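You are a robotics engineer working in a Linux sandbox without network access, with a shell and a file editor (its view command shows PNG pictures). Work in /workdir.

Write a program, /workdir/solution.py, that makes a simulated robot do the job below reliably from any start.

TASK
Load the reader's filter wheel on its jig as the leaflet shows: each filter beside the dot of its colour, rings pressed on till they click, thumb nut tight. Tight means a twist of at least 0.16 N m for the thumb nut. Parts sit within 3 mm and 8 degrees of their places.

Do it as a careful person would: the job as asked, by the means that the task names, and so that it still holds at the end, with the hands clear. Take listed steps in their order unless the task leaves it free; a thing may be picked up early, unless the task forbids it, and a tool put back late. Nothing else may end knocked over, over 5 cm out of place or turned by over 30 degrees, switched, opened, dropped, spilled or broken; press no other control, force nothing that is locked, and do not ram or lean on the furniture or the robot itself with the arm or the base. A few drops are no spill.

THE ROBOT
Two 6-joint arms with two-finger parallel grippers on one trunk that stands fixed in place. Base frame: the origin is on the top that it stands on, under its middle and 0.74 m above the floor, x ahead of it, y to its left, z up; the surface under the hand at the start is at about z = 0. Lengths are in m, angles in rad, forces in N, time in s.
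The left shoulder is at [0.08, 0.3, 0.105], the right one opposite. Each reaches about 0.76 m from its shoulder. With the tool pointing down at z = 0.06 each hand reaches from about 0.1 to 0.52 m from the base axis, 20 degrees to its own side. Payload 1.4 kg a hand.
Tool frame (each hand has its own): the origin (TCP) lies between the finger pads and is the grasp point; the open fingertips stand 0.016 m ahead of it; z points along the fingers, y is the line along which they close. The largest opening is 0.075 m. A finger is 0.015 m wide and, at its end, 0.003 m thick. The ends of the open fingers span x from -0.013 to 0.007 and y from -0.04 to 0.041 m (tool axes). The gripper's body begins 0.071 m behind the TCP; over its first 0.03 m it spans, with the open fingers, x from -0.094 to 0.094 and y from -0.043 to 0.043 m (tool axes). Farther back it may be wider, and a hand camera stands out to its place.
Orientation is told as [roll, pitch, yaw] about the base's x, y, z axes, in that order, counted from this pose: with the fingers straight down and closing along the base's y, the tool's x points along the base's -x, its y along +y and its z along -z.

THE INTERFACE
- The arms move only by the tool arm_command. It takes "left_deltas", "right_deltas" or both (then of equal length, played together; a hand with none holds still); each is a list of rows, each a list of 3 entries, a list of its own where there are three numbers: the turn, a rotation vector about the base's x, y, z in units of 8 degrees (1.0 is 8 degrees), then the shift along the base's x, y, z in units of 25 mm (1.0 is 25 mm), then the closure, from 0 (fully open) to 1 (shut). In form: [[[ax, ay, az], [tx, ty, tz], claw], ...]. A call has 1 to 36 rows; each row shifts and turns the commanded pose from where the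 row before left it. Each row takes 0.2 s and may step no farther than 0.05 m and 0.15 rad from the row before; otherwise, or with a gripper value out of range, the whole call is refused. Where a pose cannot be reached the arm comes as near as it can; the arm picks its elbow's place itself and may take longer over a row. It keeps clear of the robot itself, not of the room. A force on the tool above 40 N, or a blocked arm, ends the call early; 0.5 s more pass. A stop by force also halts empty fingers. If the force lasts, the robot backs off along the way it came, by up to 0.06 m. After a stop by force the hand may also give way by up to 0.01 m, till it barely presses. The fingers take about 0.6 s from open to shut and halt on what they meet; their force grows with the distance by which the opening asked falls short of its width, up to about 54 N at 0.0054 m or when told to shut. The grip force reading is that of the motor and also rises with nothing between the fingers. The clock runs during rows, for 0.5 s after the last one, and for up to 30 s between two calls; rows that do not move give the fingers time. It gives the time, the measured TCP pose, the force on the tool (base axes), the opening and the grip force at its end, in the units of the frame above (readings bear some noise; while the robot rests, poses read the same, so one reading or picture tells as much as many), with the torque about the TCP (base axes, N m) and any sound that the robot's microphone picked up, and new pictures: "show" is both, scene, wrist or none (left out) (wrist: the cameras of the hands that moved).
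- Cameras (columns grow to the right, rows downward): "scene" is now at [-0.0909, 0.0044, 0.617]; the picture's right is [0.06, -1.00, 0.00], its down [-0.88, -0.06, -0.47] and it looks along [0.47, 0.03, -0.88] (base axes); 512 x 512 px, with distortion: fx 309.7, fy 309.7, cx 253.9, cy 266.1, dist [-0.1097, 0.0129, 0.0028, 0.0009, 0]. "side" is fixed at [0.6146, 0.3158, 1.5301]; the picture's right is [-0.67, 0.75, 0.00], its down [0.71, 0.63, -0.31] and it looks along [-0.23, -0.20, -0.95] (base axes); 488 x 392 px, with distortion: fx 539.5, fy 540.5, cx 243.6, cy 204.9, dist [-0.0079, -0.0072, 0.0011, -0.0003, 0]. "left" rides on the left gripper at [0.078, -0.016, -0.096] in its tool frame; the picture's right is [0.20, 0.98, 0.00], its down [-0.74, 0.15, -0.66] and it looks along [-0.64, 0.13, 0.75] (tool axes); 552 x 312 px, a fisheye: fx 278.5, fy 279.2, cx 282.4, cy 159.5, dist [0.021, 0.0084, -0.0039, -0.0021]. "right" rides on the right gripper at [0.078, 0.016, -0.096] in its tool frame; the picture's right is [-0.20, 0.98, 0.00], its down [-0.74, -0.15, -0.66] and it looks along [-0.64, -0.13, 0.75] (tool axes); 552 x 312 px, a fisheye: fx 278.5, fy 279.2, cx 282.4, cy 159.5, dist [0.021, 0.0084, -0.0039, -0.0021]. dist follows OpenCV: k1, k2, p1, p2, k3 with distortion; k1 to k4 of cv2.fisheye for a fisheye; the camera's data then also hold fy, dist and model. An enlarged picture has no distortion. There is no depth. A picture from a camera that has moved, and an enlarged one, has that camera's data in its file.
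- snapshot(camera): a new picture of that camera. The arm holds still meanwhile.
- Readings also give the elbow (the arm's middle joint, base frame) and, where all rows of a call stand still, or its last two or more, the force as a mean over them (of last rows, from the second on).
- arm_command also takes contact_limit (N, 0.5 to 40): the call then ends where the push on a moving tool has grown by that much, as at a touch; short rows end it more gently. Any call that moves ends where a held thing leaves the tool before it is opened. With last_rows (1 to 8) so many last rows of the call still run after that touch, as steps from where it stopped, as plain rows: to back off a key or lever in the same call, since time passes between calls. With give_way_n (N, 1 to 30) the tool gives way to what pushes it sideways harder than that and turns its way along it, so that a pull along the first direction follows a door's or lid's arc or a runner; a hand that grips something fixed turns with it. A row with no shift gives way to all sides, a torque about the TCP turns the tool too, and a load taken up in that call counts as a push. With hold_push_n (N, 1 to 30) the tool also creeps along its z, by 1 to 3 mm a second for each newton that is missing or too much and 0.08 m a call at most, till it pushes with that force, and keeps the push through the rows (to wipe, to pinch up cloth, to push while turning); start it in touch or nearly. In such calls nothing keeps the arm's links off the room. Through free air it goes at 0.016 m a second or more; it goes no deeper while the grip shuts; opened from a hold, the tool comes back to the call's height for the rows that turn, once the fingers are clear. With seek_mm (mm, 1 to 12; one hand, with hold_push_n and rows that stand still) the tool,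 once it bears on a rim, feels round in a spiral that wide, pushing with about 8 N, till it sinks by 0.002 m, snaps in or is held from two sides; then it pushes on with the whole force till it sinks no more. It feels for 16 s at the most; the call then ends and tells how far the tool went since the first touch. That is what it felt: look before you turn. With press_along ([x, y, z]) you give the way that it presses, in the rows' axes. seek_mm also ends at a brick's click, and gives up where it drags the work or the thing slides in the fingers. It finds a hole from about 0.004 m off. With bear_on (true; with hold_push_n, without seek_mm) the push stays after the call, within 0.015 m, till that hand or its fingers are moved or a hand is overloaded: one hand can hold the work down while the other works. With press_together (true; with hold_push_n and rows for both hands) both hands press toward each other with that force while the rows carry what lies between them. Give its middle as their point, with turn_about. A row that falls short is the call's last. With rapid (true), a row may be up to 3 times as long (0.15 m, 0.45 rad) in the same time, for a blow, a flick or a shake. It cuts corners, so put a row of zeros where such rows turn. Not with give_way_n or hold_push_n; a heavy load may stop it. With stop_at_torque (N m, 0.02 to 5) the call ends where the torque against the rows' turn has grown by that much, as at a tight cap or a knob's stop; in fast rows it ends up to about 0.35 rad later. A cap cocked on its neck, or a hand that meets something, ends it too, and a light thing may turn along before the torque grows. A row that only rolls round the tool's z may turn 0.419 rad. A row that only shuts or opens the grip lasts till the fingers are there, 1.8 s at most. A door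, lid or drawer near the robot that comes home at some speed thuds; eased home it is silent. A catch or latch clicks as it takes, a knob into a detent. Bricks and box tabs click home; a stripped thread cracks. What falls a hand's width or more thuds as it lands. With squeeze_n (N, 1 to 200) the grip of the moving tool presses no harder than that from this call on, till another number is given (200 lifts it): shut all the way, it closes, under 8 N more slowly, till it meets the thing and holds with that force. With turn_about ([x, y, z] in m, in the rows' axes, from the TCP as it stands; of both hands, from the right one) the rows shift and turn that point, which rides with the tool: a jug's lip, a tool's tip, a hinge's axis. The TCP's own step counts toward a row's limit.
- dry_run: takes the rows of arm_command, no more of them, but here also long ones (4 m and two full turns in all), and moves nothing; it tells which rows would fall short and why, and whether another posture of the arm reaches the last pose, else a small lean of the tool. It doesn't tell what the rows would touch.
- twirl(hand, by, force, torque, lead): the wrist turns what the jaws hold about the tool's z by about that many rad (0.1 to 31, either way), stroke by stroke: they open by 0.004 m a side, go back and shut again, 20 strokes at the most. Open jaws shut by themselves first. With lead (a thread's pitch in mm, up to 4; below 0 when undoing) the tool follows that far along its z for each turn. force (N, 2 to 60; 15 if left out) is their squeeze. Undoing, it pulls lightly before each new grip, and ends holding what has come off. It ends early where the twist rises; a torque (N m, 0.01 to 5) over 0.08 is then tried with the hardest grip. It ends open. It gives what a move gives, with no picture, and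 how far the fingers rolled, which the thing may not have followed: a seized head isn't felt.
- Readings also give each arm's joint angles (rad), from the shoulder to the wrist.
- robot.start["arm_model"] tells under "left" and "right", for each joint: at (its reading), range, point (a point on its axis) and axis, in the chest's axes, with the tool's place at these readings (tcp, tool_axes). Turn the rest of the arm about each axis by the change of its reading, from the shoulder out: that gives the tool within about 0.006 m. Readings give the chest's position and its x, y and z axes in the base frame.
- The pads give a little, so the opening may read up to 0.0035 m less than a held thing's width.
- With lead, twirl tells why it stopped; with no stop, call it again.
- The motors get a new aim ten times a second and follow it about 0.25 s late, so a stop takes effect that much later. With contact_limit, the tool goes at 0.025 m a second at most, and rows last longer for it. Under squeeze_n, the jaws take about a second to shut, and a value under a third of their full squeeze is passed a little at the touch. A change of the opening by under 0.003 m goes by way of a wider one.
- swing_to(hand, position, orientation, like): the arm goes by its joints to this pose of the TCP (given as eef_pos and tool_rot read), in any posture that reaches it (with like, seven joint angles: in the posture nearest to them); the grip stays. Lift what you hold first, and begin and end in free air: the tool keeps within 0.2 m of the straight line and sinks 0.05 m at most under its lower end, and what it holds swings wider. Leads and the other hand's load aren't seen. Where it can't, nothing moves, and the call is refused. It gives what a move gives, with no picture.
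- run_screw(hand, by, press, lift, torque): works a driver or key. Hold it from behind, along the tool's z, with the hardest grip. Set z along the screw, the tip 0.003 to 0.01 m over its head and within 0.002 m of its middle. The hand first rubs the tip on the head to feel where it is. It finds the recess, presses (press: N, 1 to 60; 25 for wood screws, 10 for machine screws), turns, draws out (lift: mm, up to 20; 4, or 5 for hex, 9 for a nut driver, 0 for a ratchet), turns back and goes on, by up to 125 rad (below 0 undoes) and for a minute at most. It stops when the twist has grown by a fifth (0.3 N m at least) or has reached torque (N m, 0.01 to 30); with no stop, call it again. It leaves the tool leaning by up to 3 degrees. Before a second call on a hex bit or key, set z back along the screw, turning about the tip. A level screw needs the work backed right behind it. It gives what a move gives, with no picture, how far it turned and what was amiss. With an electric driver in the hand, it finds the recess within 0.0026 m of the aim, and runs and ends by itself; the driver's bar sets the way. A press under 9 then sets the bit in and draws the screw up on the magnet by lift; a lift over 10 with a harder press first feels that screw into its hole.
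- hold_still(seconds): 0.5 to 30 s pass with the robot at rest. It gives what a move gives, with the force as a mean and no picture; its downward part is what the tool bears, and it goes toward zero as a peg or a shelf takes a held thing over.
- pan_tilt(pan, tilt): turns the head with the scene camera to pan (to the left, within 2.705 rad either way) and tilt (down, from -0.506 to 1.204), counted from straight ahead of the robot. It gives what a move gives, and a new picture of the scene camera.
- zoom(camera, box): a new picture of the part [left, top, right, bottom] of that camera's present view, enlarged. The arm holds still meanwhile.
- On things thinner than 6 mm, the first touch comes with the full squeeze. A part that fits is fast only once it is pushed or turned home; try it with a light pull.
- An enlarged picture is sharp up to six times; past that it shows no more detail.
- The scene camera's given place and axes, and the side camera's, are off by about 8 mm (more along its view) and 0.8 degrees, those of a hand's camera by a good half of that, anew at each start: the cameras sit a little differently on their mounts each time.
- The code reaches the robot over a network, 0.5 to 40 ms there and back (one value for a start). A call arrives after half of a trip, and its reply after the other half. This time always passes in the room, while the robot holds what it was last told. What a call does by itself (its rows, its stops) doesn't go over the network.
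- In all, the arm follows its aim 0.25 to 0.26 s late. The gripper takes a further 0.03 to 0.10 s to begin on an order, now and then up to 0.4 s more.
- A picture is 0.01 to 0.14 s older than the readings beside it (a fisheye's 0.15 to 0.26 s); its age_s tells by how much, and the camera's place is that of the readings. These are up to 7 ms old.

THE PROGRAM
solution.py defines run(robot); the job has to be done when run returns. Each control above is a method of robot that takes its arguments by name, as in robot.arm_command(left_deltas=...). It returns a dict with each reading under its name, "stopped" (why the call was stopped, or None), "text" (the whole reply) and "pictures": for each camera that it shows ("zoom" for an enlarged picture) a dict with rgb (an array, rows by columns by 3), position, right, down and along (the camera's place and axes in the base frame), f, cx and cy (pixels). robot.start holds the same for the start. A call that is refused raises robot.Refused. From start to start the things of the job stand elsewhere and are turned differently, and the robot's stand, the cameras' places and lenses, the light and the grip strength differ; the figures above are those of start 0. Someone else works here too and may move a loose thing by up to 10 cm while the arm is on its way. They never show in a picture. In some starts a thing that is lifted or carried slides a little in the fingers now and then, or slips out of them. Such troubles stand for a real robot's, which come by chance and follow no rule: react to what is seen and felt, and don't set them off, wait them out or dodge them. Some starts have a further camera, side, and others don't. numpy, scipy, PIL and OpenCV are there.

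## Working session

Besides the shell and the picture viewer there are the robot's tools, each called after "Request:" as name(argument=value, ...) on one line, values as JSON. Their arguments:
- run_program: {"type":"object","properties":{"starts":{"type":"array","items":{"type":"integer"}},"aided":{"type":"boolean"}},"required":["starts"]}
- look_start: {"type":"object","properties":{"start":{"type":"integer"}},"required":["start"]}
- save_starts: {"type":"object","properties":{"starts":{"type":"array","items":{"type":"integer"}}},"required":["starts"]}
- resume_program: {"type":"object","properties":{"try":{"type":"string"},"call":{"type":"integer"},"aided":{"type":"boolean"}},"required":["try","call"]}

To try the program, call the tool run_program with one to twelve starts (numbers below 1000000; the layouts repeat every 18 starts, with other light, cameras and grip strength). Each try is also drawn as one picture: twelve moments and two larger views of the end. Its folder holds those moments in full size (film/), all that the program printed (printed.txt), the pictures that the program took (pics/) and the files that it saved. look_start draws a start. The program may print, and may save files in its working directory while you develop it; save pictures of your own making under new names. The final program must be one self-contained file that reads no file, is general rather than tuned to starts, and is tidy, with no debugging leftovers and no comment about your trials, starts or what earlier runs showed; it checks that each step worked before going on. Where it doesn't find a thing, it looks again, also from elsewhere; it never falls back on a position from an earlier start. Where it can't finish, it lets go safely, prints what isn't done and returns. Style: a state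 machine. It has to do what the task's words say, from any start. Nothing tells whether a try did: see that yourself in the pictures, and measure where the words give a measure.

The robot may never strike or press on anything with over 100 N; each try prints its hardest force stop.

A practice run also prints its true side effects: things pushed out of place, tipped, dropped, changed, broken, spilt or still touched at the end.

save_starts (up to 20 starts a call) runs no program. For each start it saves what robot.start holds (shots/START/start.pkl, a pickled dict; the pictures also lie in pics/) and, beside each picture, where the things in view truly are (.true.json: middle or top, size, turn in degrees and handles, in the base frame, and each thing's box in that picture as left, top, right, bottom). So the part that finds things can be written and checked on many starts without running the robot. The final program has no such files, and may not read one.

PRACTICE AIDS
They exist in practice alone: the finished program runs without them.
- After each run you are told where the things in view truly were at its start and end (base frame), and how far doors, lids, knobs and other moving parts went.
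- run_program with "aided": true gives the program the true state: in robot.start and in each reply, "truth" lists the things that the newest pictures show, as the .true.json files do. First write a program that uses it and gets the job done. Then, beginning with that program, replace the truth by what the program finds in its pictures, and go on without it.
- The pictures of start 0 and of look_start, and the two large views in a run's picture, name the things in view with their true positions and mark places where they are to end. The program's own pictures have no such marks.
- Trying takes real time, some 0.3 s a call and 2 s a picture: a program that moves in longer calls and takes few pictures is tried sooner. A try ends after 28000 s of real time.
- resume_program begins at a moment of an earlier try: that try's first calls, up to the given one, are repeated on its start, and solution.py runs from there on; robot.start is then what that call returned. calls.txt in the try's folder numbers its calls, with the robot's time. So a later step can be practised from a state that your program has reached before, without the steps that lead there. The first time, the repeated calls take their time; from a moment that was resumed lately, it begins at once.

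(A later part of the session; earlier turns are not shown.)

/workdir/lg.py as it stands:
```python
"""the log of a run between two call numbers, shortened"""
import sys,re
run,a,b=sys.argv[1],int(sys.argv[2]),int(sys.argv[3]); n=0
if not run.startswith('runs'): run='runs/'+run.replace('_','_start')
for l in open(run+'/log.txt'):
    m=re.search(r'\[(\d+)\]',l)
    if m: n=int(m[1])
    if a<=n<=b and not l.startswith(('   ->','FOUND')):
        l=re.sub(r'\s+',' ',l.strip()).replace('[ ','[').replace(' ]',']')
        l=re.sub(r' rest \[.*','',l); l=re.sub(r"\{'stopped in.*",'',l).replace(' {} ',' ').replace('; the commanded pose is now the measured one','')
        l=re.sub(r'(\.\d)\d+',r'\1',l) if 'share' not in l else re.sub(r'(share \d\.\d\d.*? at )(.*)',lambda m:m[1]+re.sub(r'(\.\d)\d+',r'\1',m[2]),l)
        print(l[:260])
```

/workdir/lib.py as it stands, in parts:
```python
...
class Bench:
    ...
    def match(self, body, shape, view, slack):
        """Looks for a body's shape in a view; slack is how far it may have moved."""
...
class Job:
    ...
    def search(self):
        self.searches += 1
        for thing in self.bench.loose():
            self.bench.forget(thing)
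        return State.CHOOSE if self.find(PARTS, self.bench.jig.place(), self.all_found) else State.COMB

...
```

View /workdir/tmp/a.png

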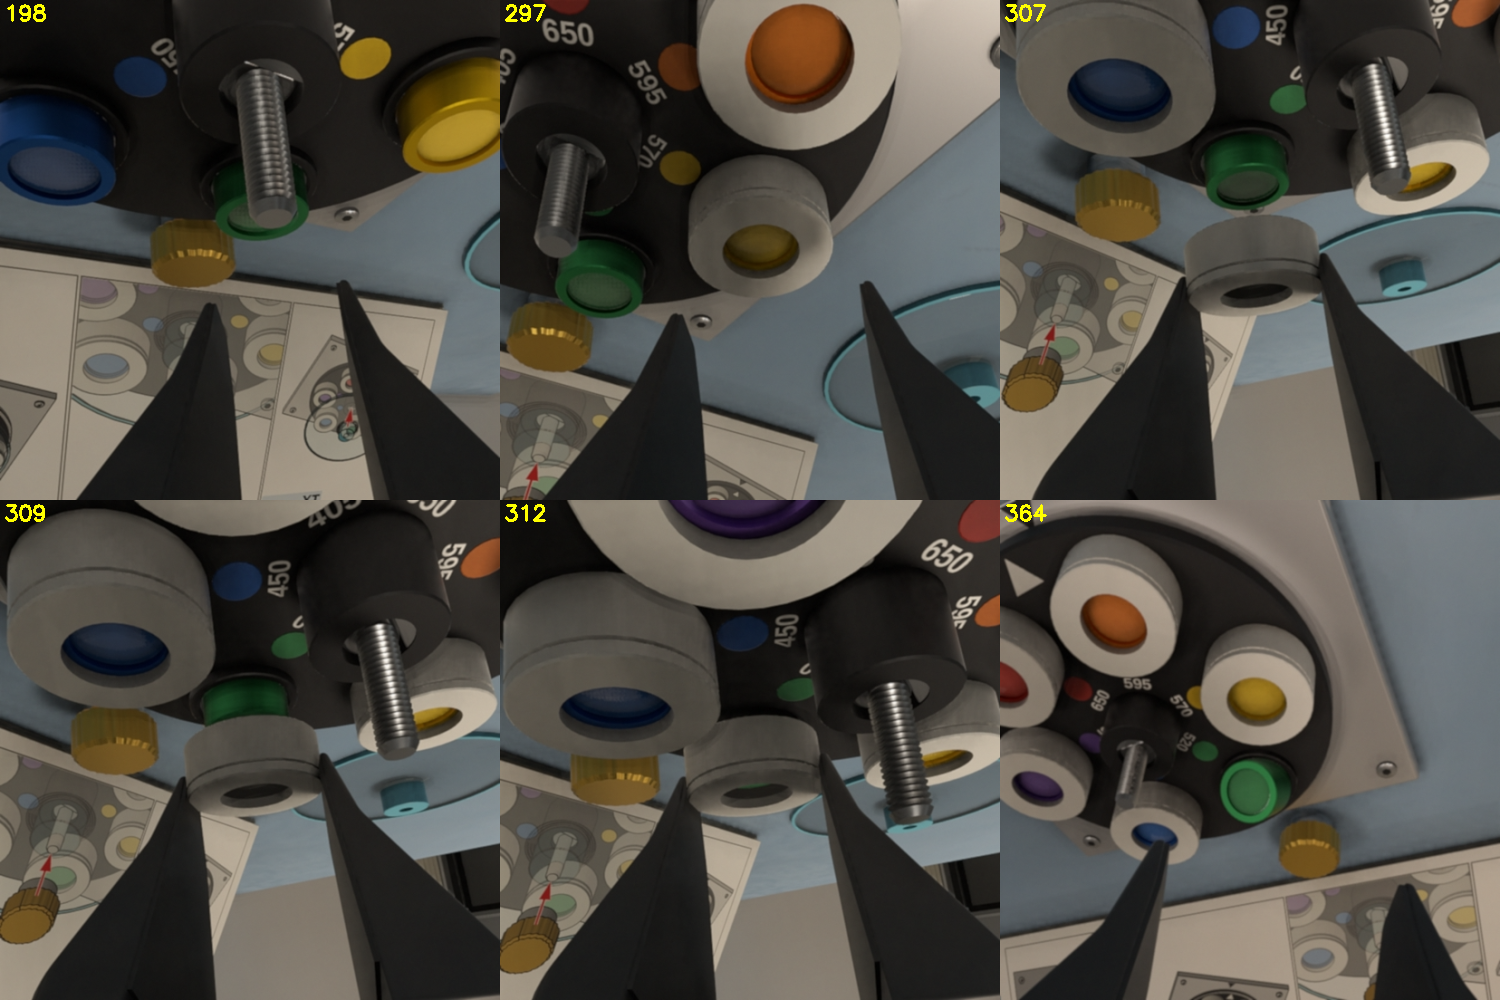

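```bash
cd /workdir; grep -n "^\[31[0-5]\]\|^\[32[5-9]\]\|^\[34[0-4]\]" runs/045_start22/log.txt | grep "t=" | cut -c1-520; cat src/g_plan.py
```

```text
735:[310] t=665.8 right rows 6 {} at [430.69  40.12  51.86] yaw 70 lean 35.6 open 36.7 lag 0.3 0.2 F [ 0.2 -0.1  1.3] M [0.04, -0.01, -0.03]  
736:[311] t=667.3 right rows 5 {} at [430.98  40.49  47.66] yaw 70 lean 35.9 open 36.7 lag 3.7 0.2 F [1.8 0.7 6.5] M [-0.15, 0.04, -0.01]  
743:[313] t=670.0 right rows 8 {'press_along': [0, 0, -1], 'hold_push_n': 8} at [430.19  42.74  48.12] yaw 70 lean 36.0 open 36.7 lag 0.0 0.0 F [-1.5 -1.5  6.2] M [-0.12, 0.12, -0.02]  
744:[314] t=686.8 right rows 8 {'press_along': [0, 0, -1], 'hold_push_n': 18, 'seek_mm': 6} at [426.02  42.7   46.73] yaw 70 lean 39.5 open 36.7 lag 0.0 0.0 F [-1.2 -6.8 13.3] M [-0.12, 0.12, 0.07]  {'the right tool went since the first touch': [-0.0013, -0.0014, 0.0007]}
745:[315] t=688.5 right rows 6 {} at [420.66  41.97  50.43] yaw 70 lean 38.1 open 36.7 lag 11.2 1.7 F [ 2.8 -0.7  0.1] M [0.07, -0.09, 0.02]  
770:[325] t=703.1 right rows 6 {} at [428.87  40.17  51.26] yaw 70 lean 35.6 open 36.7 lag 1.4 0.3 F [-0.1 -0.4  0.6] M [-0.02, 0.01, 0.04]  
771:[326] t=704.6 right rows 5 {} at [430.23  40.35  47.36] yaw 70 lean 35.7 open 36.7 lag 2.7 0.2 F [ 0.1 -2.3  5.6] M [-0.05, 0.05, 0.0]  
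778:[328] t=707.3 right rows 8 {'press_along': [0, 0, -1], 'hold_push_n': 8} at [429.54  41.34  47.81] yaw 70 lean 36.0 open 36.7 lag 0.0 0.0 F [-0.7 -3.2  9.5] M [-0.08, 0.04, -0.03]  
779:[329] t=724.0 right rows 8 {'press_along': [0, 0, -1], 'hold_push_n': 18, 'seek_mm': 6} at [427.24  42.22  46.08] yaw 69 lean 37.6 open 36.7 lag 0.0 0.0 F [-2.8 -7.6 11.7] M [-0.01, -0.01, -0.01]  {'the right tool went since the first touch': [-0.0009, 0.0002, -0.0004]}
806:[340] t=740.6 right rows 6 {} at [429.22  40.03  52.31] yaw 70 lean 35.8 open 36.7 lag 1.5 0.1 F [0.8 0.4 1.2] M [0.0, 0.02, -0.01]  
807:[341] t=742.1 right rows 5 {} at [430.06  40.16  48.1 ] yaw 70 lean 36.1 open 36.7 lag 4.2 0.3 F [1.9 0.1 8.1] M [-0.09, 0.01, -0.03]  
814:[343] t=744.8 right rows 8 {'press_along': [0, 0, -1], 'hold_push_n': 8} at [429.35  41.52  48.23] yaw 71 lean 36.3 open 36.7 lag 0.0 0.0 F [ 0.8 -0.2  9.5] M [-0.1, 0.02, -0.02]  
815:[344] t=761.5 right rows 8 {'press_along': [0, 0, -1], 'hold_push_n': 18, 'seek_mm': 6} at [426.21  43.59  46.05] yaw 70 lean 37.3 open 36.8 lag 0.0 0.0 F [-2.6 -9.5 14.1] M [0.02, -0.06, 0.03]  {'the right tool went since the first touch': [-0.001, 0.0007, -0.0005]}
# ---------------------------------------------------------------- choosing grips and ways

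YAWS = np.arange(-180, 180, 10) * DEG
TILTS = np.r_[-32:-8:6, -8:37:4] * DEG
STEEP_TILTS = np.arange(-36, 45, 4) * DEG       # for turning a part over
QUARTER = 90 * DEG
APPROACH = 0.028                # the hand comes straight down on a part from this height
OPEN_PLAY, RELEASE_PLAY = 0.013, 0.006


@dataclass(frozen=True)
class Fit:
    """How a kind of part goes on. The wheel's seat is on the jig, that of all others on the wheel."""

    seat: float                 # the height of its seat there
    hover: float                # how far above the seat it is clear of everything
    gate: float                 # how far above the seat it is about to meet what it fits
    view: float                 # the radius of the view that shows it and what it goes on
    lag: float = 0.004          # by how much it may stay behind as it is lowered, with nothing wrong


FITS = {WHEEL: Fit(0.0143, 0.057, 0.027, 0.12), FILTER: Fit(0.003, 0.03, 0.0115, 0.065, 0.003),
        RING: Fit(0.008, 0.03, 0.016, 0.065, 0.007), COVER: Fit(0.0256, 0.033, 0.027, 0.09), NUT: Fit(0.0426, 0.02, 0.01, 0.09)}


def grip_pose(hold, yaw, tilt):
    """Where the tool is when its fingertips reach down to the point hold."""
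    rotation = tool_rotation(yaw, tilt)
    position = hold - rotation @ (-0.001, 0, 0.012)
    position[2] = hold[2] - min((rotation @ (x, 0, 0.016))[2] for x in (-0.007, 0.005))
    return pose(position, rotation)


def hand_yaw(frame):
    return np.arctan2(-frame[..., 0, 1], frame[..., 1, 1])


def slant_of(held):
    """How a part, given in the tool's frame, sits between the fingers: the tilt at which it would be upright."""
    return np.arctan2(-held[..., 0, 2], -held[..., 2, 2])


@dataclass
class Halt:
    """A way to lay a part on the table."""

    cost: float
    place: np.ndarray
    yaw: float
    tilt: float
    pitch: float = 0.0          # by how much the part is still tipped there, in whole quarter turns


@dataclass
class Plan:
    """One way to move a part: with which arm, and how the hand stands as it takes it and lets it go."""

    cost: float
    arm: Arm
    tilt: float
    pick_yaw: float
    put_yaw: float = None       # at its seat; None if it goes to the table, to be taken anew from there
    halt: Halt = None


class Planner:
    def __init__(self, bench):
        self.bench = bench
        self.failed = []            # (arm, tool pose) of the grips that didn't work out

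    def costs(self, arm, frames, lift, opening, thing):
        """How awkward each tool pose is, with the way straight up from it; infinite if it won't do."""
        bench, chain, cost = self.bench, arm.chain, np.full(len(frames), np.inf)
        if norm(frames[0, :3, 3] - chain.foot) > 0.66:
            return cost
        joints, miss = chain.inverse(arm.readings_for([*frames, *(raised(frame, lift) for frame in frames)], 1))
        good = (miss.reshape(2, -1) < 0.3 * MM).all(axis=0)
        if not good.any():
            return cost
        frames, joints, hand = frames[good], joints[np.tile(good, 2)], hand_points(opening, arm.side)
        to_ends = np.minimum(joints - chain.low, chain.high - joints).min(axis=1).reshape(2, -1).min(axis=0)
        to_self = chain.self_room(joints, hand[hand[:, 2] < -0.05]).reshape(2, -1).min(axis=0)
        points = spread_over(frames, hand)
        tips, rest = (bench.clearance(points[:, some], (arm, thing)) for some in (hand[:, 2] > 0.008, hand[:, 2] < 0.008))
        twist = np.abs(wrap(hand_yaw(frames) - chain.azimuth(frames[:, :3, 3])))
        cost[good] = (np.where((tips > 0.4 * MM) & (rest > 2.5 * MM) & (to_self > 0.034), 0, np.inf) + 0.25 * twist
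                      + 3 * MM / np.clip(rest, MM, 12 * MM) + 25 * np.maximum(0.22 - to_ends, 0) ** 2
                      + (np.maximum(0.06 - to_self, 0) / 0.01) ** 2 + 60 * np.maximum(0.025 - bench.elbow_room(points), 0))
        for failed in (frame for other, frame in self.failed if other is arm):
            cost[good] += 1.5 * (np.linalg.norm((frames - failed)[:, :3] * (1, 1, 1, 8), axis=(1, 2)) < 0.3)
        return cost

    def grips(self, arm, thing, hold, lift=APPROACH, play=OPEN_PLAY, tilts=TILTS):
        """The cost of holding the thing with the fingertips at hold, by yaw and tilt."""
        frames = np.array([grip_pose(hold, yaw, tilt) for yaw in YAWS for tilt in tilts])
        return self.costs(arm, frames, lift, thing.kind.width + play, thing).reshape(len(YAWS), len(tilts))

    def allows(self, arm, thing, grip):
        square = abs(grip[:3, 1] @ thing.pose()[:3, 2]) < np.sin(18 * DEG)
        return square and self.costs(arm, grip[None], APPROACH, thing.kind.width + OPEN_PLAY, thing)[0] < np.inf

    def strokes(self, arm, nut, seat):
        """The cost of beginning a clockwise stroke on the nut at its seat, and its length, by yaw and tilt."""
        costs = self.grips(arm, nut, NUT.hold(seat), 0.012)
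        lengths = np.cumprod([np.roll(costs, count, axis=0) < 2 for count in range(15)], axis=0).sum(axis=0) - 1
        return np.where(lengths > 3, costs + 0.15 * (14 - lengths), np.inf), lengths * (YAWS[1] - YAWS[0])

    def fittings(self, arm, thing, seat):
        """The cost of holding the thing as it goes on its seat, by yaw and tilt."""
        if thing.kind is NUT:
            return self.strokes(arm, thing, seat)[0]
        return self.grips(arm, thing, thing.kind.hold(seat), FITS[thing.kind].hover, RELEASE_PLAY)

    @staticmethod
    def pair(arm, picks, puts, turn):
        """The best plan from the two tables of costs; turn is by how much the part has to turn, if it matters."""
        total = picks[:, None] + puts[None] + 1.2 * np.abs(TILTS)
        if turn is not None:
            total[np.abs(wrap(YAWS - YAWS[:, None] - turn)) > 5.01 * DEG] = np.inf
        pick, put, tilt = np.unravel_index(total.argmin(), total.shape)
        return Plan(total.min(), arm, TILTS[tilt], YAWS[pick], YAWS[put])

    def direct(self, thing, seat, picks, puts):
        """The best plan to take the thing to its seat with one grip, given each arm's tables of costs."""
        turn = wrap(yaw_of(seat) - yaw_of(thing.pose())) if thing.kind.mark else None
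        return min((self.pair(arm, picks[arm], puts[arm], turn) for arm in picks), key=lambda plan: plan.cost)

    def free_places(self, thing, arms):
        """Places on the table with room for the thing and a hand, the handiest for the arms first."""
        bench = self.bench
        places = np.stack(np.meshgrid(np.arange(0.1, 0.6, 0.02), np.arange(-0.8, 0.8, 0.02), [0.0]), axis=-1).reshape(-1, 1, 3)
        room = np.minimum(bench.clearance(places, (thing,), table=False), bench.elbow_room(places) - 0.05) - thing.kind.radius
        places, room = places[room > 0.012, 0], room[room > 0.012]
        bother = 0.2 * np.linalg.norm(places - thing.place(), axis=1) - 3 * np.minimum(room, 0.04)
        for arm in arms:
            bother += np.abs(np.linalg.norm(places - arm.chain.foot, axis=1) - 0.3) ** 2 * 5
        chosen = []
        for place in places[np.argsort(bother)[:150]]:
            if all(norm(place - other) > 0.05 for other in chosen):
                chosen.append(place)
        return chosen[:3]

    def indirect(self, thing, seat, picks, puts):
        """The first half of the best plan to take the thing to its seat by way of a halt on the table."""
        best = Plan(np.inf, None, 0, 0)
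        for first in (arm for arm in picks if np.isfinite(picks[arm]).any()):
            for second in (arm for arm in puts if np.isfinite(puts[arm]).any()):
                for place in self.free_places(thing, (first, second)):
                    there = {arm: self.grips(arm, thing, thing.kind.hold(pose(place))) for arm in {first, second}}
                    for turn in YAWS if thing.kind.mark else [None]:
                        rest = None if turn is None else yaw_of(seat) - yaw_of(thing.pose()) - turn
                        one, two = self.pair(first, picks[first], there[first], turn), self.pair(second, there[second], puts[second], rest)
                        if one.cost + two.cost < best.cost:
                            best = Plan(one.cost + two.cost, first, one.tilt, one.pick_yaw, halt=Halt(0, place, one.put_yaw, one.tilt))
        return best

    def halts(self, arm, thing):
        """The ways to lay the thing on the table: upright, or else on its side or its top where it is easy to turn on."""
        kind, found, about = thing.kind, [], len(YAWS) // 2
        heights = (kind.waist, kind.radius, kind.height - kind.waist)[:int(kind.most_lean / QUARTER + 1.1)]
        for place, (quarters, height) in product(self.free_places(thing, [arm]), enumerate(heights)):
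            costs = self.grips(arm, thing, place + UP * max(height - 6 * MM, 2 * MM), tilts=STEEP_TILTS)
            # What it would cost to take it again steeply from its top end, by the way that this points.
            again = np.minimum(np.minimum(costs[:, :2].min(axis=1), np.roll(costs[:, -2:].min(axis=1), about)), 4)
            for sign in (1, -1) if quarters else (0,):
                total = costs + 6 * quarters + abs(sign) * np.roll(again, about * (sign < 0))[:, None]
                found += [Halt(column.min(), place, YAWS[column.argmin()], tilt, sign * quarters * QUARTER)
                          for tilt, column in zip(STEEP_TILTS, total.T) if column.min() < np.inf]
        return found

    @staticmethod
    def halt_costs(halts, kind, slants):
        """The cost of each halt for each slant of a part in the hand, the more the farther it has to topple."""
        miss = np.subtract.outer(slants, [halt.tilt + halt.pitch for halt in halts])
        miss = wrap(2 * miss) / 2 if kind is FILTER else wrap(miss)
        return [halt.cost for halt in halts] + (miss / (8 * DEG)) ** 2

    def halt_for(self, arm, thing):
        """The best way to lay the thing down as it is held; None if there is none."""
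        halts = self.halts(arm, thing)
        return halts[self.halt_costs(halts, thing.kind, slant_of(thing.local())).argmin()] if halts else None

    def righting(self, arm, thing):
        """The best grip on a tumbled thing for laying it down upright, or nearer to that."""
        picks, halts = self.grips(arm, thing, thing.kind.hold(thing.pose()), tilts=STEEP_TILTS), self.halts(arm, thing)
        held = np.array([[tool_rotation(yaw, tilt).T for tilt in STEEP_TILTS] for yaw in YAWS]) @ thing.pose()[:3, :3]
        askew = np.abs(np.arcsin(np.clip(held[..., 1, 2], -1, 1)))
        total = picks + np.where(askew < 14 * DEG, (askew / (8 * DEG)) ** 2, np.inf)
        total += self.halt_costs(halts, thing.kind, slant_of(held)).min(axis=-1, initial=np.inf)
        yaw, tilt = np.unravel_index(total.argmin(), total.shape)
        return Plan(total.min(), arm, STEEP_TILTS[tilt], YAWS[yaw])

    def way(self, arm, goal, load=None):
        """Readings along a clear way through the air to the goal, or as near to it as the joints allow."""
        points = hand_points(max(arm.opening, 0.03), arm.side)
        if load is not None:
            points = np.vstack([points, load.kind.rims(load.local())])
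        here, best = arm.pose(), None
        for rise in (0, 0.025, 0.05, 0.08, 0.12, 0.17):
            top = min(here[2, 3], goal[2, 3]) + rise
            stops = [backed(frame, max(top - frame[2, 3], 0)) for frame in (here, goal)] + [goal]
            joints = np.vstack([arm.joints, arm.chain.inverse(arm.readings_for(stops), 0.02)[0]])
            joints = np.vstack([np.linspace(one, two, int(np.abs(two - one).max() / 0.07) + 2)[1:]
                                for one, two in zip(joints, joints[1:])])
            readings = arm.chain.forward(joints)[0]
            frames = np.array([here] + [nudged(reading, error) for reading, error in zip(readings, arm.errors(joints))])
            swept = spread_over(frames, points)
            gaps = np.minimum.reduce([self.bench.clearance(swept, (arm, load)), self.bench.elbow_room(swept),
                                      2 * (arm.chain.self_room(np.vstack([arm.joints, joints]), points) - 0.04)])
            wanted = np.minimum(*(gaps[end] + 0.25 * np.linalg.norm((frames - frames[end])[:, :2, 3], axis=1) for end in (0, -1)))
            spare = (gaps - np.minimum(wanted, 0.031) + MM).min()
            if best is None or spare > best[0]:
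                best = spare, readings
            if spare >= 0:
                break
        return best[1]
```

```bash
cd /workdir; cat src/b_shapes.py; cat src/d_belief.py; cat pr.py
```

```text
# ---------------------------------------------------------------- what the things look like

class Shape:
    """Edges to look for and tubes that hide them, in a thing's own frame. Sizes are given in mm."""

    def __init__(self):
        self.points, self.tangents = np.zeros((0, 3)), np.zeros((0, 3))
        self.walls, self.tubes = [], []

    def _add(self, points, tangents):
        self.points = np.vstack([self.points, points * MM])
        self.tangents = np.vstack([self.tangents, tangents])
        return self

    def circle(self, radius, z, count, at=(0, 0)):
        angle = (np.arange(count) + 0.5) * 2 * np.pi / count
        cos, sin = np.cos(angle), np.sin(angle)
        return self._add(np.c_[at[0] + radius * cos, at[1] + radius * sin, z + 0 * cos], np.c_[-sin, cos, 0 * cos])

    def line(self, start, end, count):
        way = np.subtract(end, start)
        return self._add(start + np.linspace(0.12, 0.88, count)[:, None] * way, np.tile(way / norm(way), (count, 1)))

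    def triangle(self, tip, base, half_width, z):
        corners = [(tip, 0, z), (base, half_width, z), (base, -half_width, z)]
        for index in range(3):
            self.line(corners[index], corners[index - 1], 7)
        return self

    def wall(self, radius, low, high):
        """A round wall about the axis, of which the two side lines are seen."""
        self.walls.append((radius * MM, np.linspace(low, high, 10)[1:-1] * MM))
        return self

    def tube(self, inner, outer, low, high, at=(0, 0)):
        self.tubes.append(np.array([*at, inner, outer, low, high]) * MM)
        return self

    def round_part(self):
        """The same shape with only those edges that look alike however it is turned about its axis."""
        shape, keep = Shape(), np.abs((self.points * self.tangents).sum(axis=1)) < 1e-9
        shape.points, shape.tangents, shape.walls = self.points[keep], self.tangents[keep], self.walls
        shape.tubes = [tube for tube in self.tubes if not tube[:2].any()]
        return shape

    def hides(self, points, eye, margin=-0.2 * MM):
        """Which of the points the tubes, grown by margin, hide from the eye."""
        rays, hidden = eye - points, np.zeros(len(points), bool)
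        for x, y, inner, outer, low, high in self.tubes:
            ends = (np.array([[low - margin], [high + margin]]) - points[:, 2]) / rays[:, 2]
            first, last = np.maximum(ends.min(0), 0), np.minimum(ends.max(0), 1)
            start, flat = points[:, :2] - (x, y), rays[:, :2]
            middle = np.clip(-(start * flat).sum(1) / (flat * flat).sum(1), first, last)
            near, one, two = (np.linalg.norm(start + t[:, None] * flat, axis=1) for t in (middle, first, last))
            hidden |= (last > first) & (near < outer + margin) & (np.maximum(one, two) > inner - margin * (inner > 0))
        return hidden

    def outline(self, eye):
        """The edge points that the eye sees, and the edges' directions there."""
        points, tangents = [self.points], [self.tangents]
        for radius, heights in self.walls:
            opening = np.arccos(min(radius / np.hypot(eye[0], eye[1]), 1))
            for side in (-1, 1):
                points.append(radius * heading(np.arctan2(eye[1], eye[0]) + side * opening) + heights[:, None] * UP)
                tangents.append(np.tile(UP, (len(heights), 1)))
        points, tangents = np.vstack(points), np.vstack(tangents)
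        seen = ~self.hides(points, eye)
        return points[seen], tangents[seen]


POCKET_ANGLES = (30 + 60 * np.arange(6)) * DEG
POCKET_RADIUS = 52 * MM
DOT_RADIUS = 26.5 * MM


def jig_shape():
    shape = Shape().circle(64, 14, 110).triangle(68.8, 79.6, 6.4, 8).wall(4, 40, 62).circle(2.9, 64.2, 12)
    corners = [(80, 90, 7.3), (80, -90, 7.3), (-80, -90, 7.3), (-80, 90, 7.3)]
    for index, (x, y, _) in enumerate(corners):
        shape.line(corners[index], corners[index - 1], 30)
        shape.circle(1.7, 10.4, 8, at=(68.8 * np.sign(x), 78.4 * np.sign(y)))
    return shape.tube(0, 64, 0, 14).tube(0, 7, 0, 37).tube(0, 4, 0, 63)


def wheel_shape():
    shape = Shape().circle(72.3, 8, 110).circle(72.3, 0, 110).circle(14, 25.6, 32).circle(7.35, 25.6, 16)
    shape.triangle(71.1, 60, 6.1, 8).tube(7.35, 14, 0, 25.6).tube(69, 72.3, 0, 8).tube(7.35, 38, 0, 8)
    for angle in POCKET_ANGLES:
        at = heading(angle)[:2] * POCKET_RADIUS / MM
        shape.circle(5.2, 8, 16, at=heading(angle)[:2] * DOT_RADIUS / MM)
        shape.circle(15.55, 10.85, 24, at).circle(13.8, 10.85, 24, at).circle(9.9, 0.2, 20, at)
        shape.tube(13.8, 27, 0, 8, at).tube(13.8, 15.55, 0, 10.85, at).tube(9.9, 15.55, 0.2, 3, at)
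    return shape


def filter_shape():
    shape = Shape().circle(12.4, 16.7, 64).circle(12.5, 0.8, 64).circle(9.5, 17, 48).circle(9.5, 0.5, 48)
    return shape.wall(12.5, 1, 16.6).tube(0, 12.4, 0.8, 16.7)


def ring_shape():
    shape = Shape().circle(19.5, 15, 80).circle(19.5, 0.5, 80).circle(10.5, 15, 56)
    shape.circle(10.5, 12.6, 40).circle(16.35, 1.4, 64).circle(17.5, 0, 48)
    return shape.wall(19.5, 0.5, 15).tube(10.5, 19.5, 12.6, 15).tube(16.35, 19.5, 1.4, 15).tube(17.5, 19.5, 0.3, 15)


def cover_shape():
    shape = Shape().circle(71, 3.3, 120).circle(14, 16.9, 48).circle(4.25, 17, 20).circle(14, 3.3, 48)
    return shape.wall(14, 3.3, 17).tube(4.25, 14, 0, 16.9)


def nut_shape():
    shape = Shape().circle(13.35, 24, 56).circle(14.8, 22.6, 64).circle(14.8, 10.8, 64).circle(10.5, 0.4, 40)
    shape.circle(4.2, 0.3, 20).wall(14.8, 10.8, 22.6).wall(10.5, 0.4, 10.4)
    return shape.tube(0, 13.35, 22, 24).tube(0, 14.8, 10.8, 22.6).tube(0, 10.5, 0.4, 11)


def fingers_shape(opening):
    """The outline of the two fingers as the hand's camera sees it."""
    shape = Shape()
    edges = [((5.5, 3.1, 14.5), (5.3, 7.2, -8), 16), ((-9.2, 0, 13.3), (-30, 0, -14.4), 20),
             ((5.5, 0.8, 16), (5.5, 2.4, 16), 4), ((3.5, 0, 16), (-2.5, 0, 16), 5)]
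    for side in (-1, 1):
        for start, end, count in edges:
            shape.line(*[np.array([x, side * (opening / MM / 2 + y), z]) for x, y, z in (start, end)], count)
    return shape


# A finger's sections from the tip back, in mm: z, lowest x, highest x, thickness.
FINGER_SECTIONS = [(16, -7.5, 5.5, 3), (-12, -28.5, 6, 8.5), (-35, -50, 7, 22), (-56, -88, 8, 35)]


def finger_pieces(opening):
    """The corners of the convex pieces that the fingers are made of, in the tool frame."""
    return [np.array([(x * MM, side * (opening / 2 + y * MM), z * MM)
                      for z, low, high, thickness in pair for x in (low, high) for y in (0, thickness)])
            for side in (-1, 1) for pair in zip(FINGER_SECTIONS, FINGER_SECTIONS[1:])]


def hand_points(opening, side):
    """Points on the fingers, the gripper's body, the wrist and the camera on its stalk, in the tool frame."""
    sections, points = np.array(FINGER_SECTIONS)[::-1], []
    for z in (16, 11, 5, -3, -12, -22, -33, -44, -56):
        low, high, thickness = (np.interp(z, sections[:, 0], sections[:, column]) for column in (1, 2, 3))
        points += [(x, sign * (opening / MM / 2 + y), z) for x in np.linspace(low, high, int((high - low) / 7) + 2)
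                   for y in (0, thickness) for sign in (-1, 1)]
    points += [(x, y, z) for x in np.linspace(-94, 6, 6) for y in np.linspace(-43, 43, 5) for z in (-71, -100)]
    points += [(-44, 0, z) + 34 * heading(angle * DEG) for angle in range(0, 360, 45) for z in (-140, -180)]
    camera = np.array([88, -18 if side == "left" else 18, -108])
    points += [camera + 19 * np.array(way) / norm(way) for way in product((-1, 0, 1), repeat=3) if any(way)]
    return np.vstack([points, np.linspace((-10, 0, -125), camera, 6)]) * MM


@dataclass(frozen=True, eq=False)
class Kind:
    name: str
    shape: Shape
    bulk: tuple                 # (radius, height) of the upright cylinders that it fills, the widest first
    face: tuple                 # (height, radius) of the circles by which it is spotted
    bite: float = 0.0           # how far down from its top the fingertips reach
    waist: float = 0.0          # the height of the middle of the wall that the fingers take
    most_lean: float = np.pi    # beyond this it looks the same again, or can't be stood up
    mark: tuple = None          # the triangle that gives its direction: x, z, +1 if light or -1 if dark, places it might have
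    margin: float = 0.015       # round it in a close view; wider where fine detail would blur its outline

    @property
    def radius(self):
        return self.bulk[0][0]

    @property
    def height(self):
        return self.bulk[-1][1]

    @property
    def width(self):
        """Across the place where the fingers take it."""
        return 2 * self.bulk[-1][0]

    def rims(self, frame):
        """Points on the rims of its bulk."""
        return np.vstack([ring_of_points(frame, radius, z) for radius, height in self.bulk for z in (0, height)])

    def about(self, point, rotation):
        """Its pose with its waist at the point."""
        return pose(point - rotation[:3, 2] * self.waist, rotation[:3, :3])

    def resting(self, point, rotation):
        """Its pose on the table with its waist above the point."""
        frame = self.about(point, rotation)
        return raised(frame, -self.rims(frame)[:, 2].min())

    def hold(self, frame):
        """The point below its waist to which the fingertips reach."""
        lean = lean_of(frame)
        depth = (self.waist + self.bite - self.height) * abs(np.cos(lean)) + 5 * MM * np.sin(lean)
        return apply(frame, UP * self.waist) - UP * depth


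JIG = Kind("jig", jig_shape(), ((0.064, 0.0143), (0.007, 0.037), (0.004, 0.064)), ((0.0143, 0.064),),
           mark=(0.076, 0.008, -1, 2))
WHEEL = Kind("wheel", wheel_shape(), ((0.073, 0.0105), (0.014, 0.026)), ((0.006, 0.073),), 0.012, 0.019, 45 * DEG,
             mark=(0.064, 0.008, 1, 6))
FILTER = Kind("filter", filter_shape(), ((0.0125, 0.017),), ((0.017, 0.01245), (0.017, 0.0091)), 0.0075, 0.00875, 90 * DEG)
RING = Kind("ring", ring_shape(), ((0.0195, 0.015),), ((0.015, 0.01945), (0.015, 0.01025)), 0.010, 0.008)
COVER = Kind("cover", cover_shape(), ((0.071, 0.003), (0.014, 0.017)), ((0.002, 0.0705), (0.017, 0.0139)), 0.011, 0.0115, 45 * DEG)
NUT = Kind("nut", nut_shape(), ((0.015, 0.024),), ((0.023, 0.0146),), 0.012, 0.0167, margin=0.055)
PARTS = (WHEEL, COVER, FILTER, RING, NUT)

HUES = {"red": 4, "orange": 26, "yellow": 47, "green": 137, "blue": 216, "purple": 264}
BRASS_HUE, TURQUOISE_HUE = 42, 187
# ---------------------------------------------------------------- the estimate of where everything is

class Belief:
    """One Gaussian over the errors of the arms, the cameras and the things (a Kalman filter)."""

    def __init__(self):
        self.mean, self.cov = np.zeros(0), np.zeros((0, 0))

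    def add(self, sigma):
        block = slice(len(self.mean), len(self.mean) + len(sigma))
        self.mean, self.cov = np.pad(self.mean, (0, len(sigma))), np.pad(self.cov, (0, len(sigma)))
        self.fade(block, 0, sigma)
        return block

    def fade(self, block, kept, sigma):
        """Keeps only the share kept of what is known of the block; the rest is as unsure as sigma."""
        self.mean[block] *= kept
        self.cov[block] *= kept
        self.cov[:, block] *= kept
        self.widen(block, sigma * np.sqrt(1 - kept ** 2))

    def widen(self, block, sigma):
        self.cov[block, block] += np.diag(sigma ** 2)

    def surprise(self, effect, miss, noise):
        return miss @ np.linalg.solve(effect @ self.cov @ effect.T + noise, miss)

    def update(self, effect, miss, noise):
        shared = effect @ self.cov
        gain = np.linalg.solve(shared @ effect.T + noise, shared).T
        self.mean += gain @ miss
        self.cov -= gain @ shared
        self.cov = (self.cov + self.cov.T) / 2


class Body:
    """Something with an uncertain pose on its parent: a camera, a part, the jig."""

    def __init__(self, belief, parent, anchor, sigma):
        self.belief, self.parent, self.anchor = belief, parent, anchor
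        self.block = belief.add(sigma)

    def attach(self, parent, anchor, sigma):
        self.parent, self.anchor = parent, anchor
        self.belief.fade(self.block, 0, sigma)

    def local(self):
        return nudged(self.anchor, self.belief.mean[self.block])

    def base(self):
        return np.eye(4) if self.parent is None else self.parent.pose()

    def pose(self):
        return self.base() @ self.local()

    def place(self):
        return self.pose()[:3, 3]

    def effect(self, point):
        """How the belief's errors move this body, as a step (turn, shift) about point."""
        out = np.zeros((6, len(self.belief.mean))) if self.parent is None else self.parent.effect(point)
        out[:, self.block] = carried(point - self.place()) @ turned(self.base())
        return out


class Thing(Body):
    def __init__(self, belief, kind, colour, anchor, sigma):
        super().__init__(belief, None, anchor, sigma)
        self.kind, self.colour = kind, colour

    @property
    def name(self):
        return f"{self.colour} {self.kind.name}".strip()

    @property
    def astray(self):
        """Whether it is anything but flat on the table."""
        return lean_of(self.pose()) > 2 * DEG or self.place()[2] > 2 * MM

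    def waist(self):
        return apply(self.pose(), UP * self.kind.waist)
"""statistics of ring presses"""
import sys,re,collections
C=collections.Counter(); odd=[]
for run in sys.argv[1:]:
    st=None; z=None
    try: L=open(run+'/log.txt').read().split('\n')
    except: continue
    for l in L:
        m=re.match(r'=== \[(\d+)\] (\w+) ?(.*)',l)
        if m: st=m[2]; n=m[1]; pushes=0; ring='ring' in m[3]; continue
        if st=='INSERT' and ring and l.startswith('  OFF '): z=float(re.findall(r'-?\d+\.?\d*',l)[2])
        if st=='INSERT' and ring and 'seek' in l: odd.append((run[5:],n,'seek'))
        if st=='PRESS' and 'hold_push' in l: pushes+=1
        if st=='PRESS' and l.startswith('   ->'):
            C[pushes,l[6:],round(z)]+=1
            if pushes>1: odd.append((run[5:],n,pushes,l[6:],z))
for k in sorted(C): print(k,C[k])
print(odd)
```

```bash
cd /workdir; cat > tl.py <<'E'
"""outcome of fittings by tilt"""
import sys,re,collections
C=collections.defaultdict(lambda:[0,0,0,[]])
for run in sys.argv[1:]:
    try: L=open(run+'/log.txt').read().split('\n')
    except: continue
    cur=None
    def close():
        if cur and cur['ins']:
            c=C[cur['kind'],cur['tilt']]; c[0]+=1; c[1]+=cur['ins']>1; c[2]+=cur['seek']>0
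            if cur['ins']>1 or cur['seek']: c[3].append(run[5:].replace('_start','_')+':'+cur['n'])
    n='0'
    for l in L:
        m=re.match(r'=== \[(\d+)\] (\w+)',l)
        if m: n=m[1]
        if l.startswith('PLAN'):
            close(); k=re.search(r'(wheel|filter|ring|cover|nut)',l); t=re.search(r'tilt (-?\d+)',l)
            cur=dict(kind=k[1],tilt=int(t[1]),ins=0,seek=0,n=n) if k and t else None
        if cur and m and m[2]=='INSERT': cur['ins']+=1
        if cur and 'seek_mm' in l: cur['seek']+=1
    close()
for k in sorted(C): print(k,C[k])
E
python3 tl.py runs/0[2-4]*; ls runs | wc -l
```

```text
('cover', 8) [1, 0, 0, []]
('cover', 12) [11, 0, 0, []]
('cover', 16) [6, 0, 0, []]
('cover', 20) [4, 0, 0, []]
('cover', 24) [2, 0, 0, []]
('cover', 32) [1, 0, 0, []]
('filter', -32) [1, 0, 0, []]
('filter', -26) [2, 1, 0, ['037_12:174']]
('filter', -20) [2, 0, 0, []]
('filter', -8) [1, 0, 0, []]
('filter', -4) [2, 0, 0, []]
('filter', 0) [17, 0, 0, []]
('filter', 4) [14, 0, 2, ['030_4:262', '030_4:308']]
('filter', 8) [36, 0, 0, []]
('filter', 12) [37, 0, 0, []]
('filter', 16) [28, 0, 0, []]
('filter', 20) [31, 0, 0, []]
('filter', 24) [2, 0, 0, []]
('filter', 32) [2, 0, 0, []]
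('filter', 36) [4, 0, 0, []]
('ring', 0) [13, 0, 0, []]
('ring', 4) [11, 0, 0, []]
('ring', 8) [36, 9, 0, ['037_12:330', '037_12:388', '037_12:445', '037_12:501', '037_12:558', '037_12:613', '037_12:670', '037_12:726', '037_12:781']]
('ring', 12) [44, 1, 1, ['044_12:468']]
('ring', 16) [35, 0, 0, []]
('ring', 20) [24, 1, 0, ['037_12:271']]
('ring', 24) [4, 0, 0, []]
('ring', 28) [1, 0, 0, []]
('ring', 32) [3, 0, 0, []]
('ring', 36) [6, 2, 1, ['038_12:307', '045_22:297']]
('wheel', -20) [1, 0, 0, []]
('wheel', -14) [1, 0, 0, []]
('wheel', 0) [3, 0, 0, []]
('wheel', 4) [2, 0, 0, []]
('wheel', 8) [2, 0, 0, []]
('wheel', 12) [2, 0, 0, []]
('wheel', 16) [16, 1, 0, ['030_3:26']]
('wheel', 24) [3, 0, 0, []]
96
```

```bash
cd /workdir; python3 lg.py 038_12 307 345 | cut -c1-170 | sed -n 1,75p | grep -v "match wheel"
```

```text
[307] match ring share 0.82 n 119 at [388.0 -33.7 22.1] d [0.1 -0.5 0.] [0.6 0.2 -0.6]
OFFSET [0.1 0.1 -0.2]
=== [307] CHOOSE
PLAN ring at pocket 4 <- ring [556.7 -274.2 -0.0] right cost 2.8 tilt 36 pick 70 put 70 cpu 1.3
=== [307] APPROACH ring at pocket 4
[309] t=685.4 right rows 56 at [535.5 -328.1 90.4] yaw 70 lean 36.1 open 52.5 lag 2.1 0.4 F [1.1 0.2 1.] M [-0.0, 0.0, 0.0]
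[310] match ring share 0.87 n 184 at [555.8 -272.2 1.0] d [0.1 -0.5 -1.2] [-0.9 1.9 1.0]
[310] match ring share 0.88 n 186 at [556.5 -274.0 0.0] d [-0.0 -0.3 0.8] [-0.0 0. 0.0]
[311] t=689.0 right rows 13 at [552.5 -282.7 48.7] yaw 70 lean 36.1 open 52.5 lag 1.8 0.5 F [-2.3 -0.7 -0.4] M [0.0, -0.0, -0.0]
[312] match ring share 0.59 n 119 at [555.6 -273.9 0.4] d [0.1 -0.1 -0.1] [-0.8 0.0 0.4]
[312] match ring share 0.59 n 119 at [555.6 -273.9 0.4] d [0.1 -0.1 -0.0] [-0.8 0.0 0.4]
=== [312] GRIP ring at pocket 4
[313] t=691.2 right rows 6 at [553.4 -280.5 20.7] yaw 70 lean 36.0 open 52.5 lag 0.9 0.3 F [0.4 0.1 -0.1] M [-0.0, -0.0, 0.0]
[314] t=692.9 right rows 2 at [554.1 -279.2 20.3] yaw 70 lean 36.0 open 37.7 lag 1.2 0.1 F [-1.8 0.6 -0.2] M [0.0, -0.0, -0.0]
[315] t=694.6 right rows 6 at [554.2 -278.2 46.7] yaw 70 lean 36.0 open 37.7 lag 1.7 0.2 F [-0.5 0. -1.7] M [-0.0, 0.0, 0.0]
[316] match ring share 0.64 n 90 at [556.1 -272.7 28.6] d [0.0 -0.2 0.1] [-0.0 0.1 2.1]
[316] match ring share 0.64 n 90 at [556.1 -272.6 28.6] d [0.1 -0.2 0.1] [-0.0 0.1 2.1]
=== [316] CARRY ring at pocket 4
[317] t=702.6 right rows 33 at [430.8 38.3 71.6] yaw 70 lean 35.7 open 36.0 lag 1.0 0.1 F [-1.4 -1.4 0.2] M [0.0, 0.0, 0.0]
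=== [317] ALIGN ring at pocket 4
[318] match ring share 0.69 n 91 at [433.5 43.9 54.2] d [-0.5 0.2 -0.0] [0.1 0.6 0.8]
OFF True [0.7 -0.0 32.1] lean 0.7 held [4.7 0.1 18.0]
[319] t=705.7 right rows 10 at [431. 36.1 56.3] yaw 70 lean 36.1 open 36.0 lag 1.0 0.2 F [0. 0.4 0.7] M [0.0, 0.0, -0.0]
[320] match ring share 0.71 n 96 at [433.9 45.2 38.0] d [0.4 -0.6 0.3] [0.8 2.5 -0.8]
OFF True [-0.1 -0.7 16.4] lean 0.5 held [4.7 0.1 18.0]
OFFSET [-0.1 -0.7 16.4]
=== [320] INSERT ring at pocket 4
[321] t=708.0 right rows 6 at [431.2 36.4 47.3] yaw 70 lean 36.0 open 36.0 lag 0.6 0.2 F [0.4 -0.6 1.1] M [-0.0, 0.0, 0.0]
[322] t=709.5 right rows 5 at [431.5 37.2 43.4] yaw 70 lean 36.2 open 36.0 lag 4.4 0.2 F [-0.4 -1.4 7.4] M [-0.1, 0.0, -0.0]
[323] match ring share 0.72 n 87 at [434.6 46.3 25.2] d [0.4 -0.7 0.3] [0.9 2.5 -0.8]
OFF True [0.4 0.2 4.1] lean 0.5 held [4.7 0.1 18.0]
[324] t=712.0 right rows 7 at [432.5 37.9 52.4] yaw 70 lean 36.0 open 36.0 lag 3.6 0.1 F [0. -0.6 -1.5] M [0.0, 0.0, 0.0]
OFFSET [1.2 0.8 12.4]
=== [324] ALIGN ring at pocket 4
[325] match ring share 0.68 n 91 at [435.4 46.5 34.2] d [0.3 -0.6 0.3] [0.8 2.1 -0.6]
OFF True [0.6 0.5 11.5] lean 0.6 held [4.7 0.1 18.0]
[326] t=715.0 right rows 10 at [429.9 36.7 56.6] yaw 70 lean 36.1 open 36.0 lag 1.6 0.2 F [0.7 0.5 2.] M [-0.0, 0.0, 0.0]
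[327] match ring share 0.72 n 97 at [432.9 45.6 38.5] d [0.3 -0.6 0.3] [0.8 2.3 -0.7]
OFF True [-0.7 -0.3 16.9] lean 0.4 held [4.7 0.1 18.0]
OFFSET [-0.7 -0.3 16.9]
=== [327] INSERT ring at pocket 4
[328] t=717.3 right rows 6 at [431.8 37.0 48.0] yaw 70 lean 36.1 open 36.0 lag 0.8 0.1 F [-0.4 -1.1 1.1] M [-0.0, 0.0, 0.0]
[329] t=718.8 right rows 5 at [431.5 37.0 43.0] yaw 70 lean 36.3 open 36.0 lag 4.1 0.1 F [-2. -2.7 6.8] M [-0.1, 0.0, 0.0]
[330] match ring share 0.71 n 86 at [434.6 45.9 24.8] d [0.4 -0.6 0.3] [0.9 2.4 -0.7]
OFF True [0.4 0.2 4.1] lean 0.3 held [4.7 0.1 18.0]
[331] t=721.4 right rows 7 at [431.8 36.6 54.3] yaw 70 lean 36.1 open 36.0 lag 1.6 0.2 F [1.2 0.5 -1.6] M [0.0, 0.0, -0.0]
OFFSET [0.5 -0.4 14.4]
=== [331] ALIGN ring at pocket 4
[332] match ring share 0.74 n 99 at [434.8 45.8 36.0] d [0.3 -0.7 0.3] [0.9 2.7 -0.8]
OFF True [-0.1 -0.2 13.5] lean 0.5 held [4.7 0.1 18.0]
OFFSET [-0.1 -0.2 13.5]
=== [332] INSERT ring at pocket 4
[333] t=723.6 right rows 6 at [430.5 36.9 46.3] yaw 70 lean 36.2 open 36.0 lag 1.1 0.0 F [1.1 0.8 1.] M [-0.0, 0.0, 0.0]
[334] t=725.0 right rows 4 at [431.0 37.2 43.3] yaw 70 lean 36.2 open 36.0 lag 2.9 0.1 F [0.3 -0.7 6.5] M [-0.1, 0.1, 0.0]
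[335] match ring share 0.71 n 86 at [434.1 46.1 25.1] d [0.3 -0.5 0.2] [0.9 2.4 -0.7]
OFF True [0.1 0.3 4.1] lean 0.5 held [4.7 0.1 18.0]
[336] t=727.4 right rows 6 at [430.7 37.2 53.9] yaw 70 lean 36.0 open 36.0 lag 2.0 0.1 F [0.4 -0.5 -0.9] M [0.0, 0.0, -0.0]
OFFSET [-0.4 0.1 14.0]
=== [336] SET_DOWN ring at pocket 4
[337] t=729.1 right rows 6 at [430.5 39.1 69.9] yaw 70 lean 36.1 open 36.0 lag 2.1 0.3 F [0.2 0.2 -1.2] M [0.0, -0.0, 0.0]
HALT slant 36 (array([320., -140., 0.]), 'cost 0.3 yaw 30 tilt 36 pitch 0')
[338] t=743.6 right rows 32 at [314.5 -143.5 46.7] yaw 30 lean 36.4 open 36.0 lag 1.7 0.4 F [-0.7 -0.6 0.4] M [0.0, 0.0, 0.0]
[339] match ring share 0.70 n 94 at [321.0 -139.5 29.2] d [-0.4 0.2 0.1] [0.6 0.4 -0.1]
[340] t=745.6 right rows 5 at [313.7 -143.8 23.8] yaw 30 lean 36.1 open 36.0 lag 0.6 0.3 F [-1.7 -1.1 0.1] M [0.0, -0.0, -0.0]
[341] t=747.1 right rows 5 at [316.7 -142.1 19.3] yaw 30 lean 36.8 open 36.0 lag 4.6 0.8 F [-3.1 -2. 6.1] M [-0.0, 0.1, -0.0]
[342] t=748.5 right rows 4 at [317.5 -142.1 19.8] yaw 30 lean 37.0 open 36.0 lag 0.9 0.3 F [1.3 0.8 0.9] M [-0.0, 0.0, -0.0]
```

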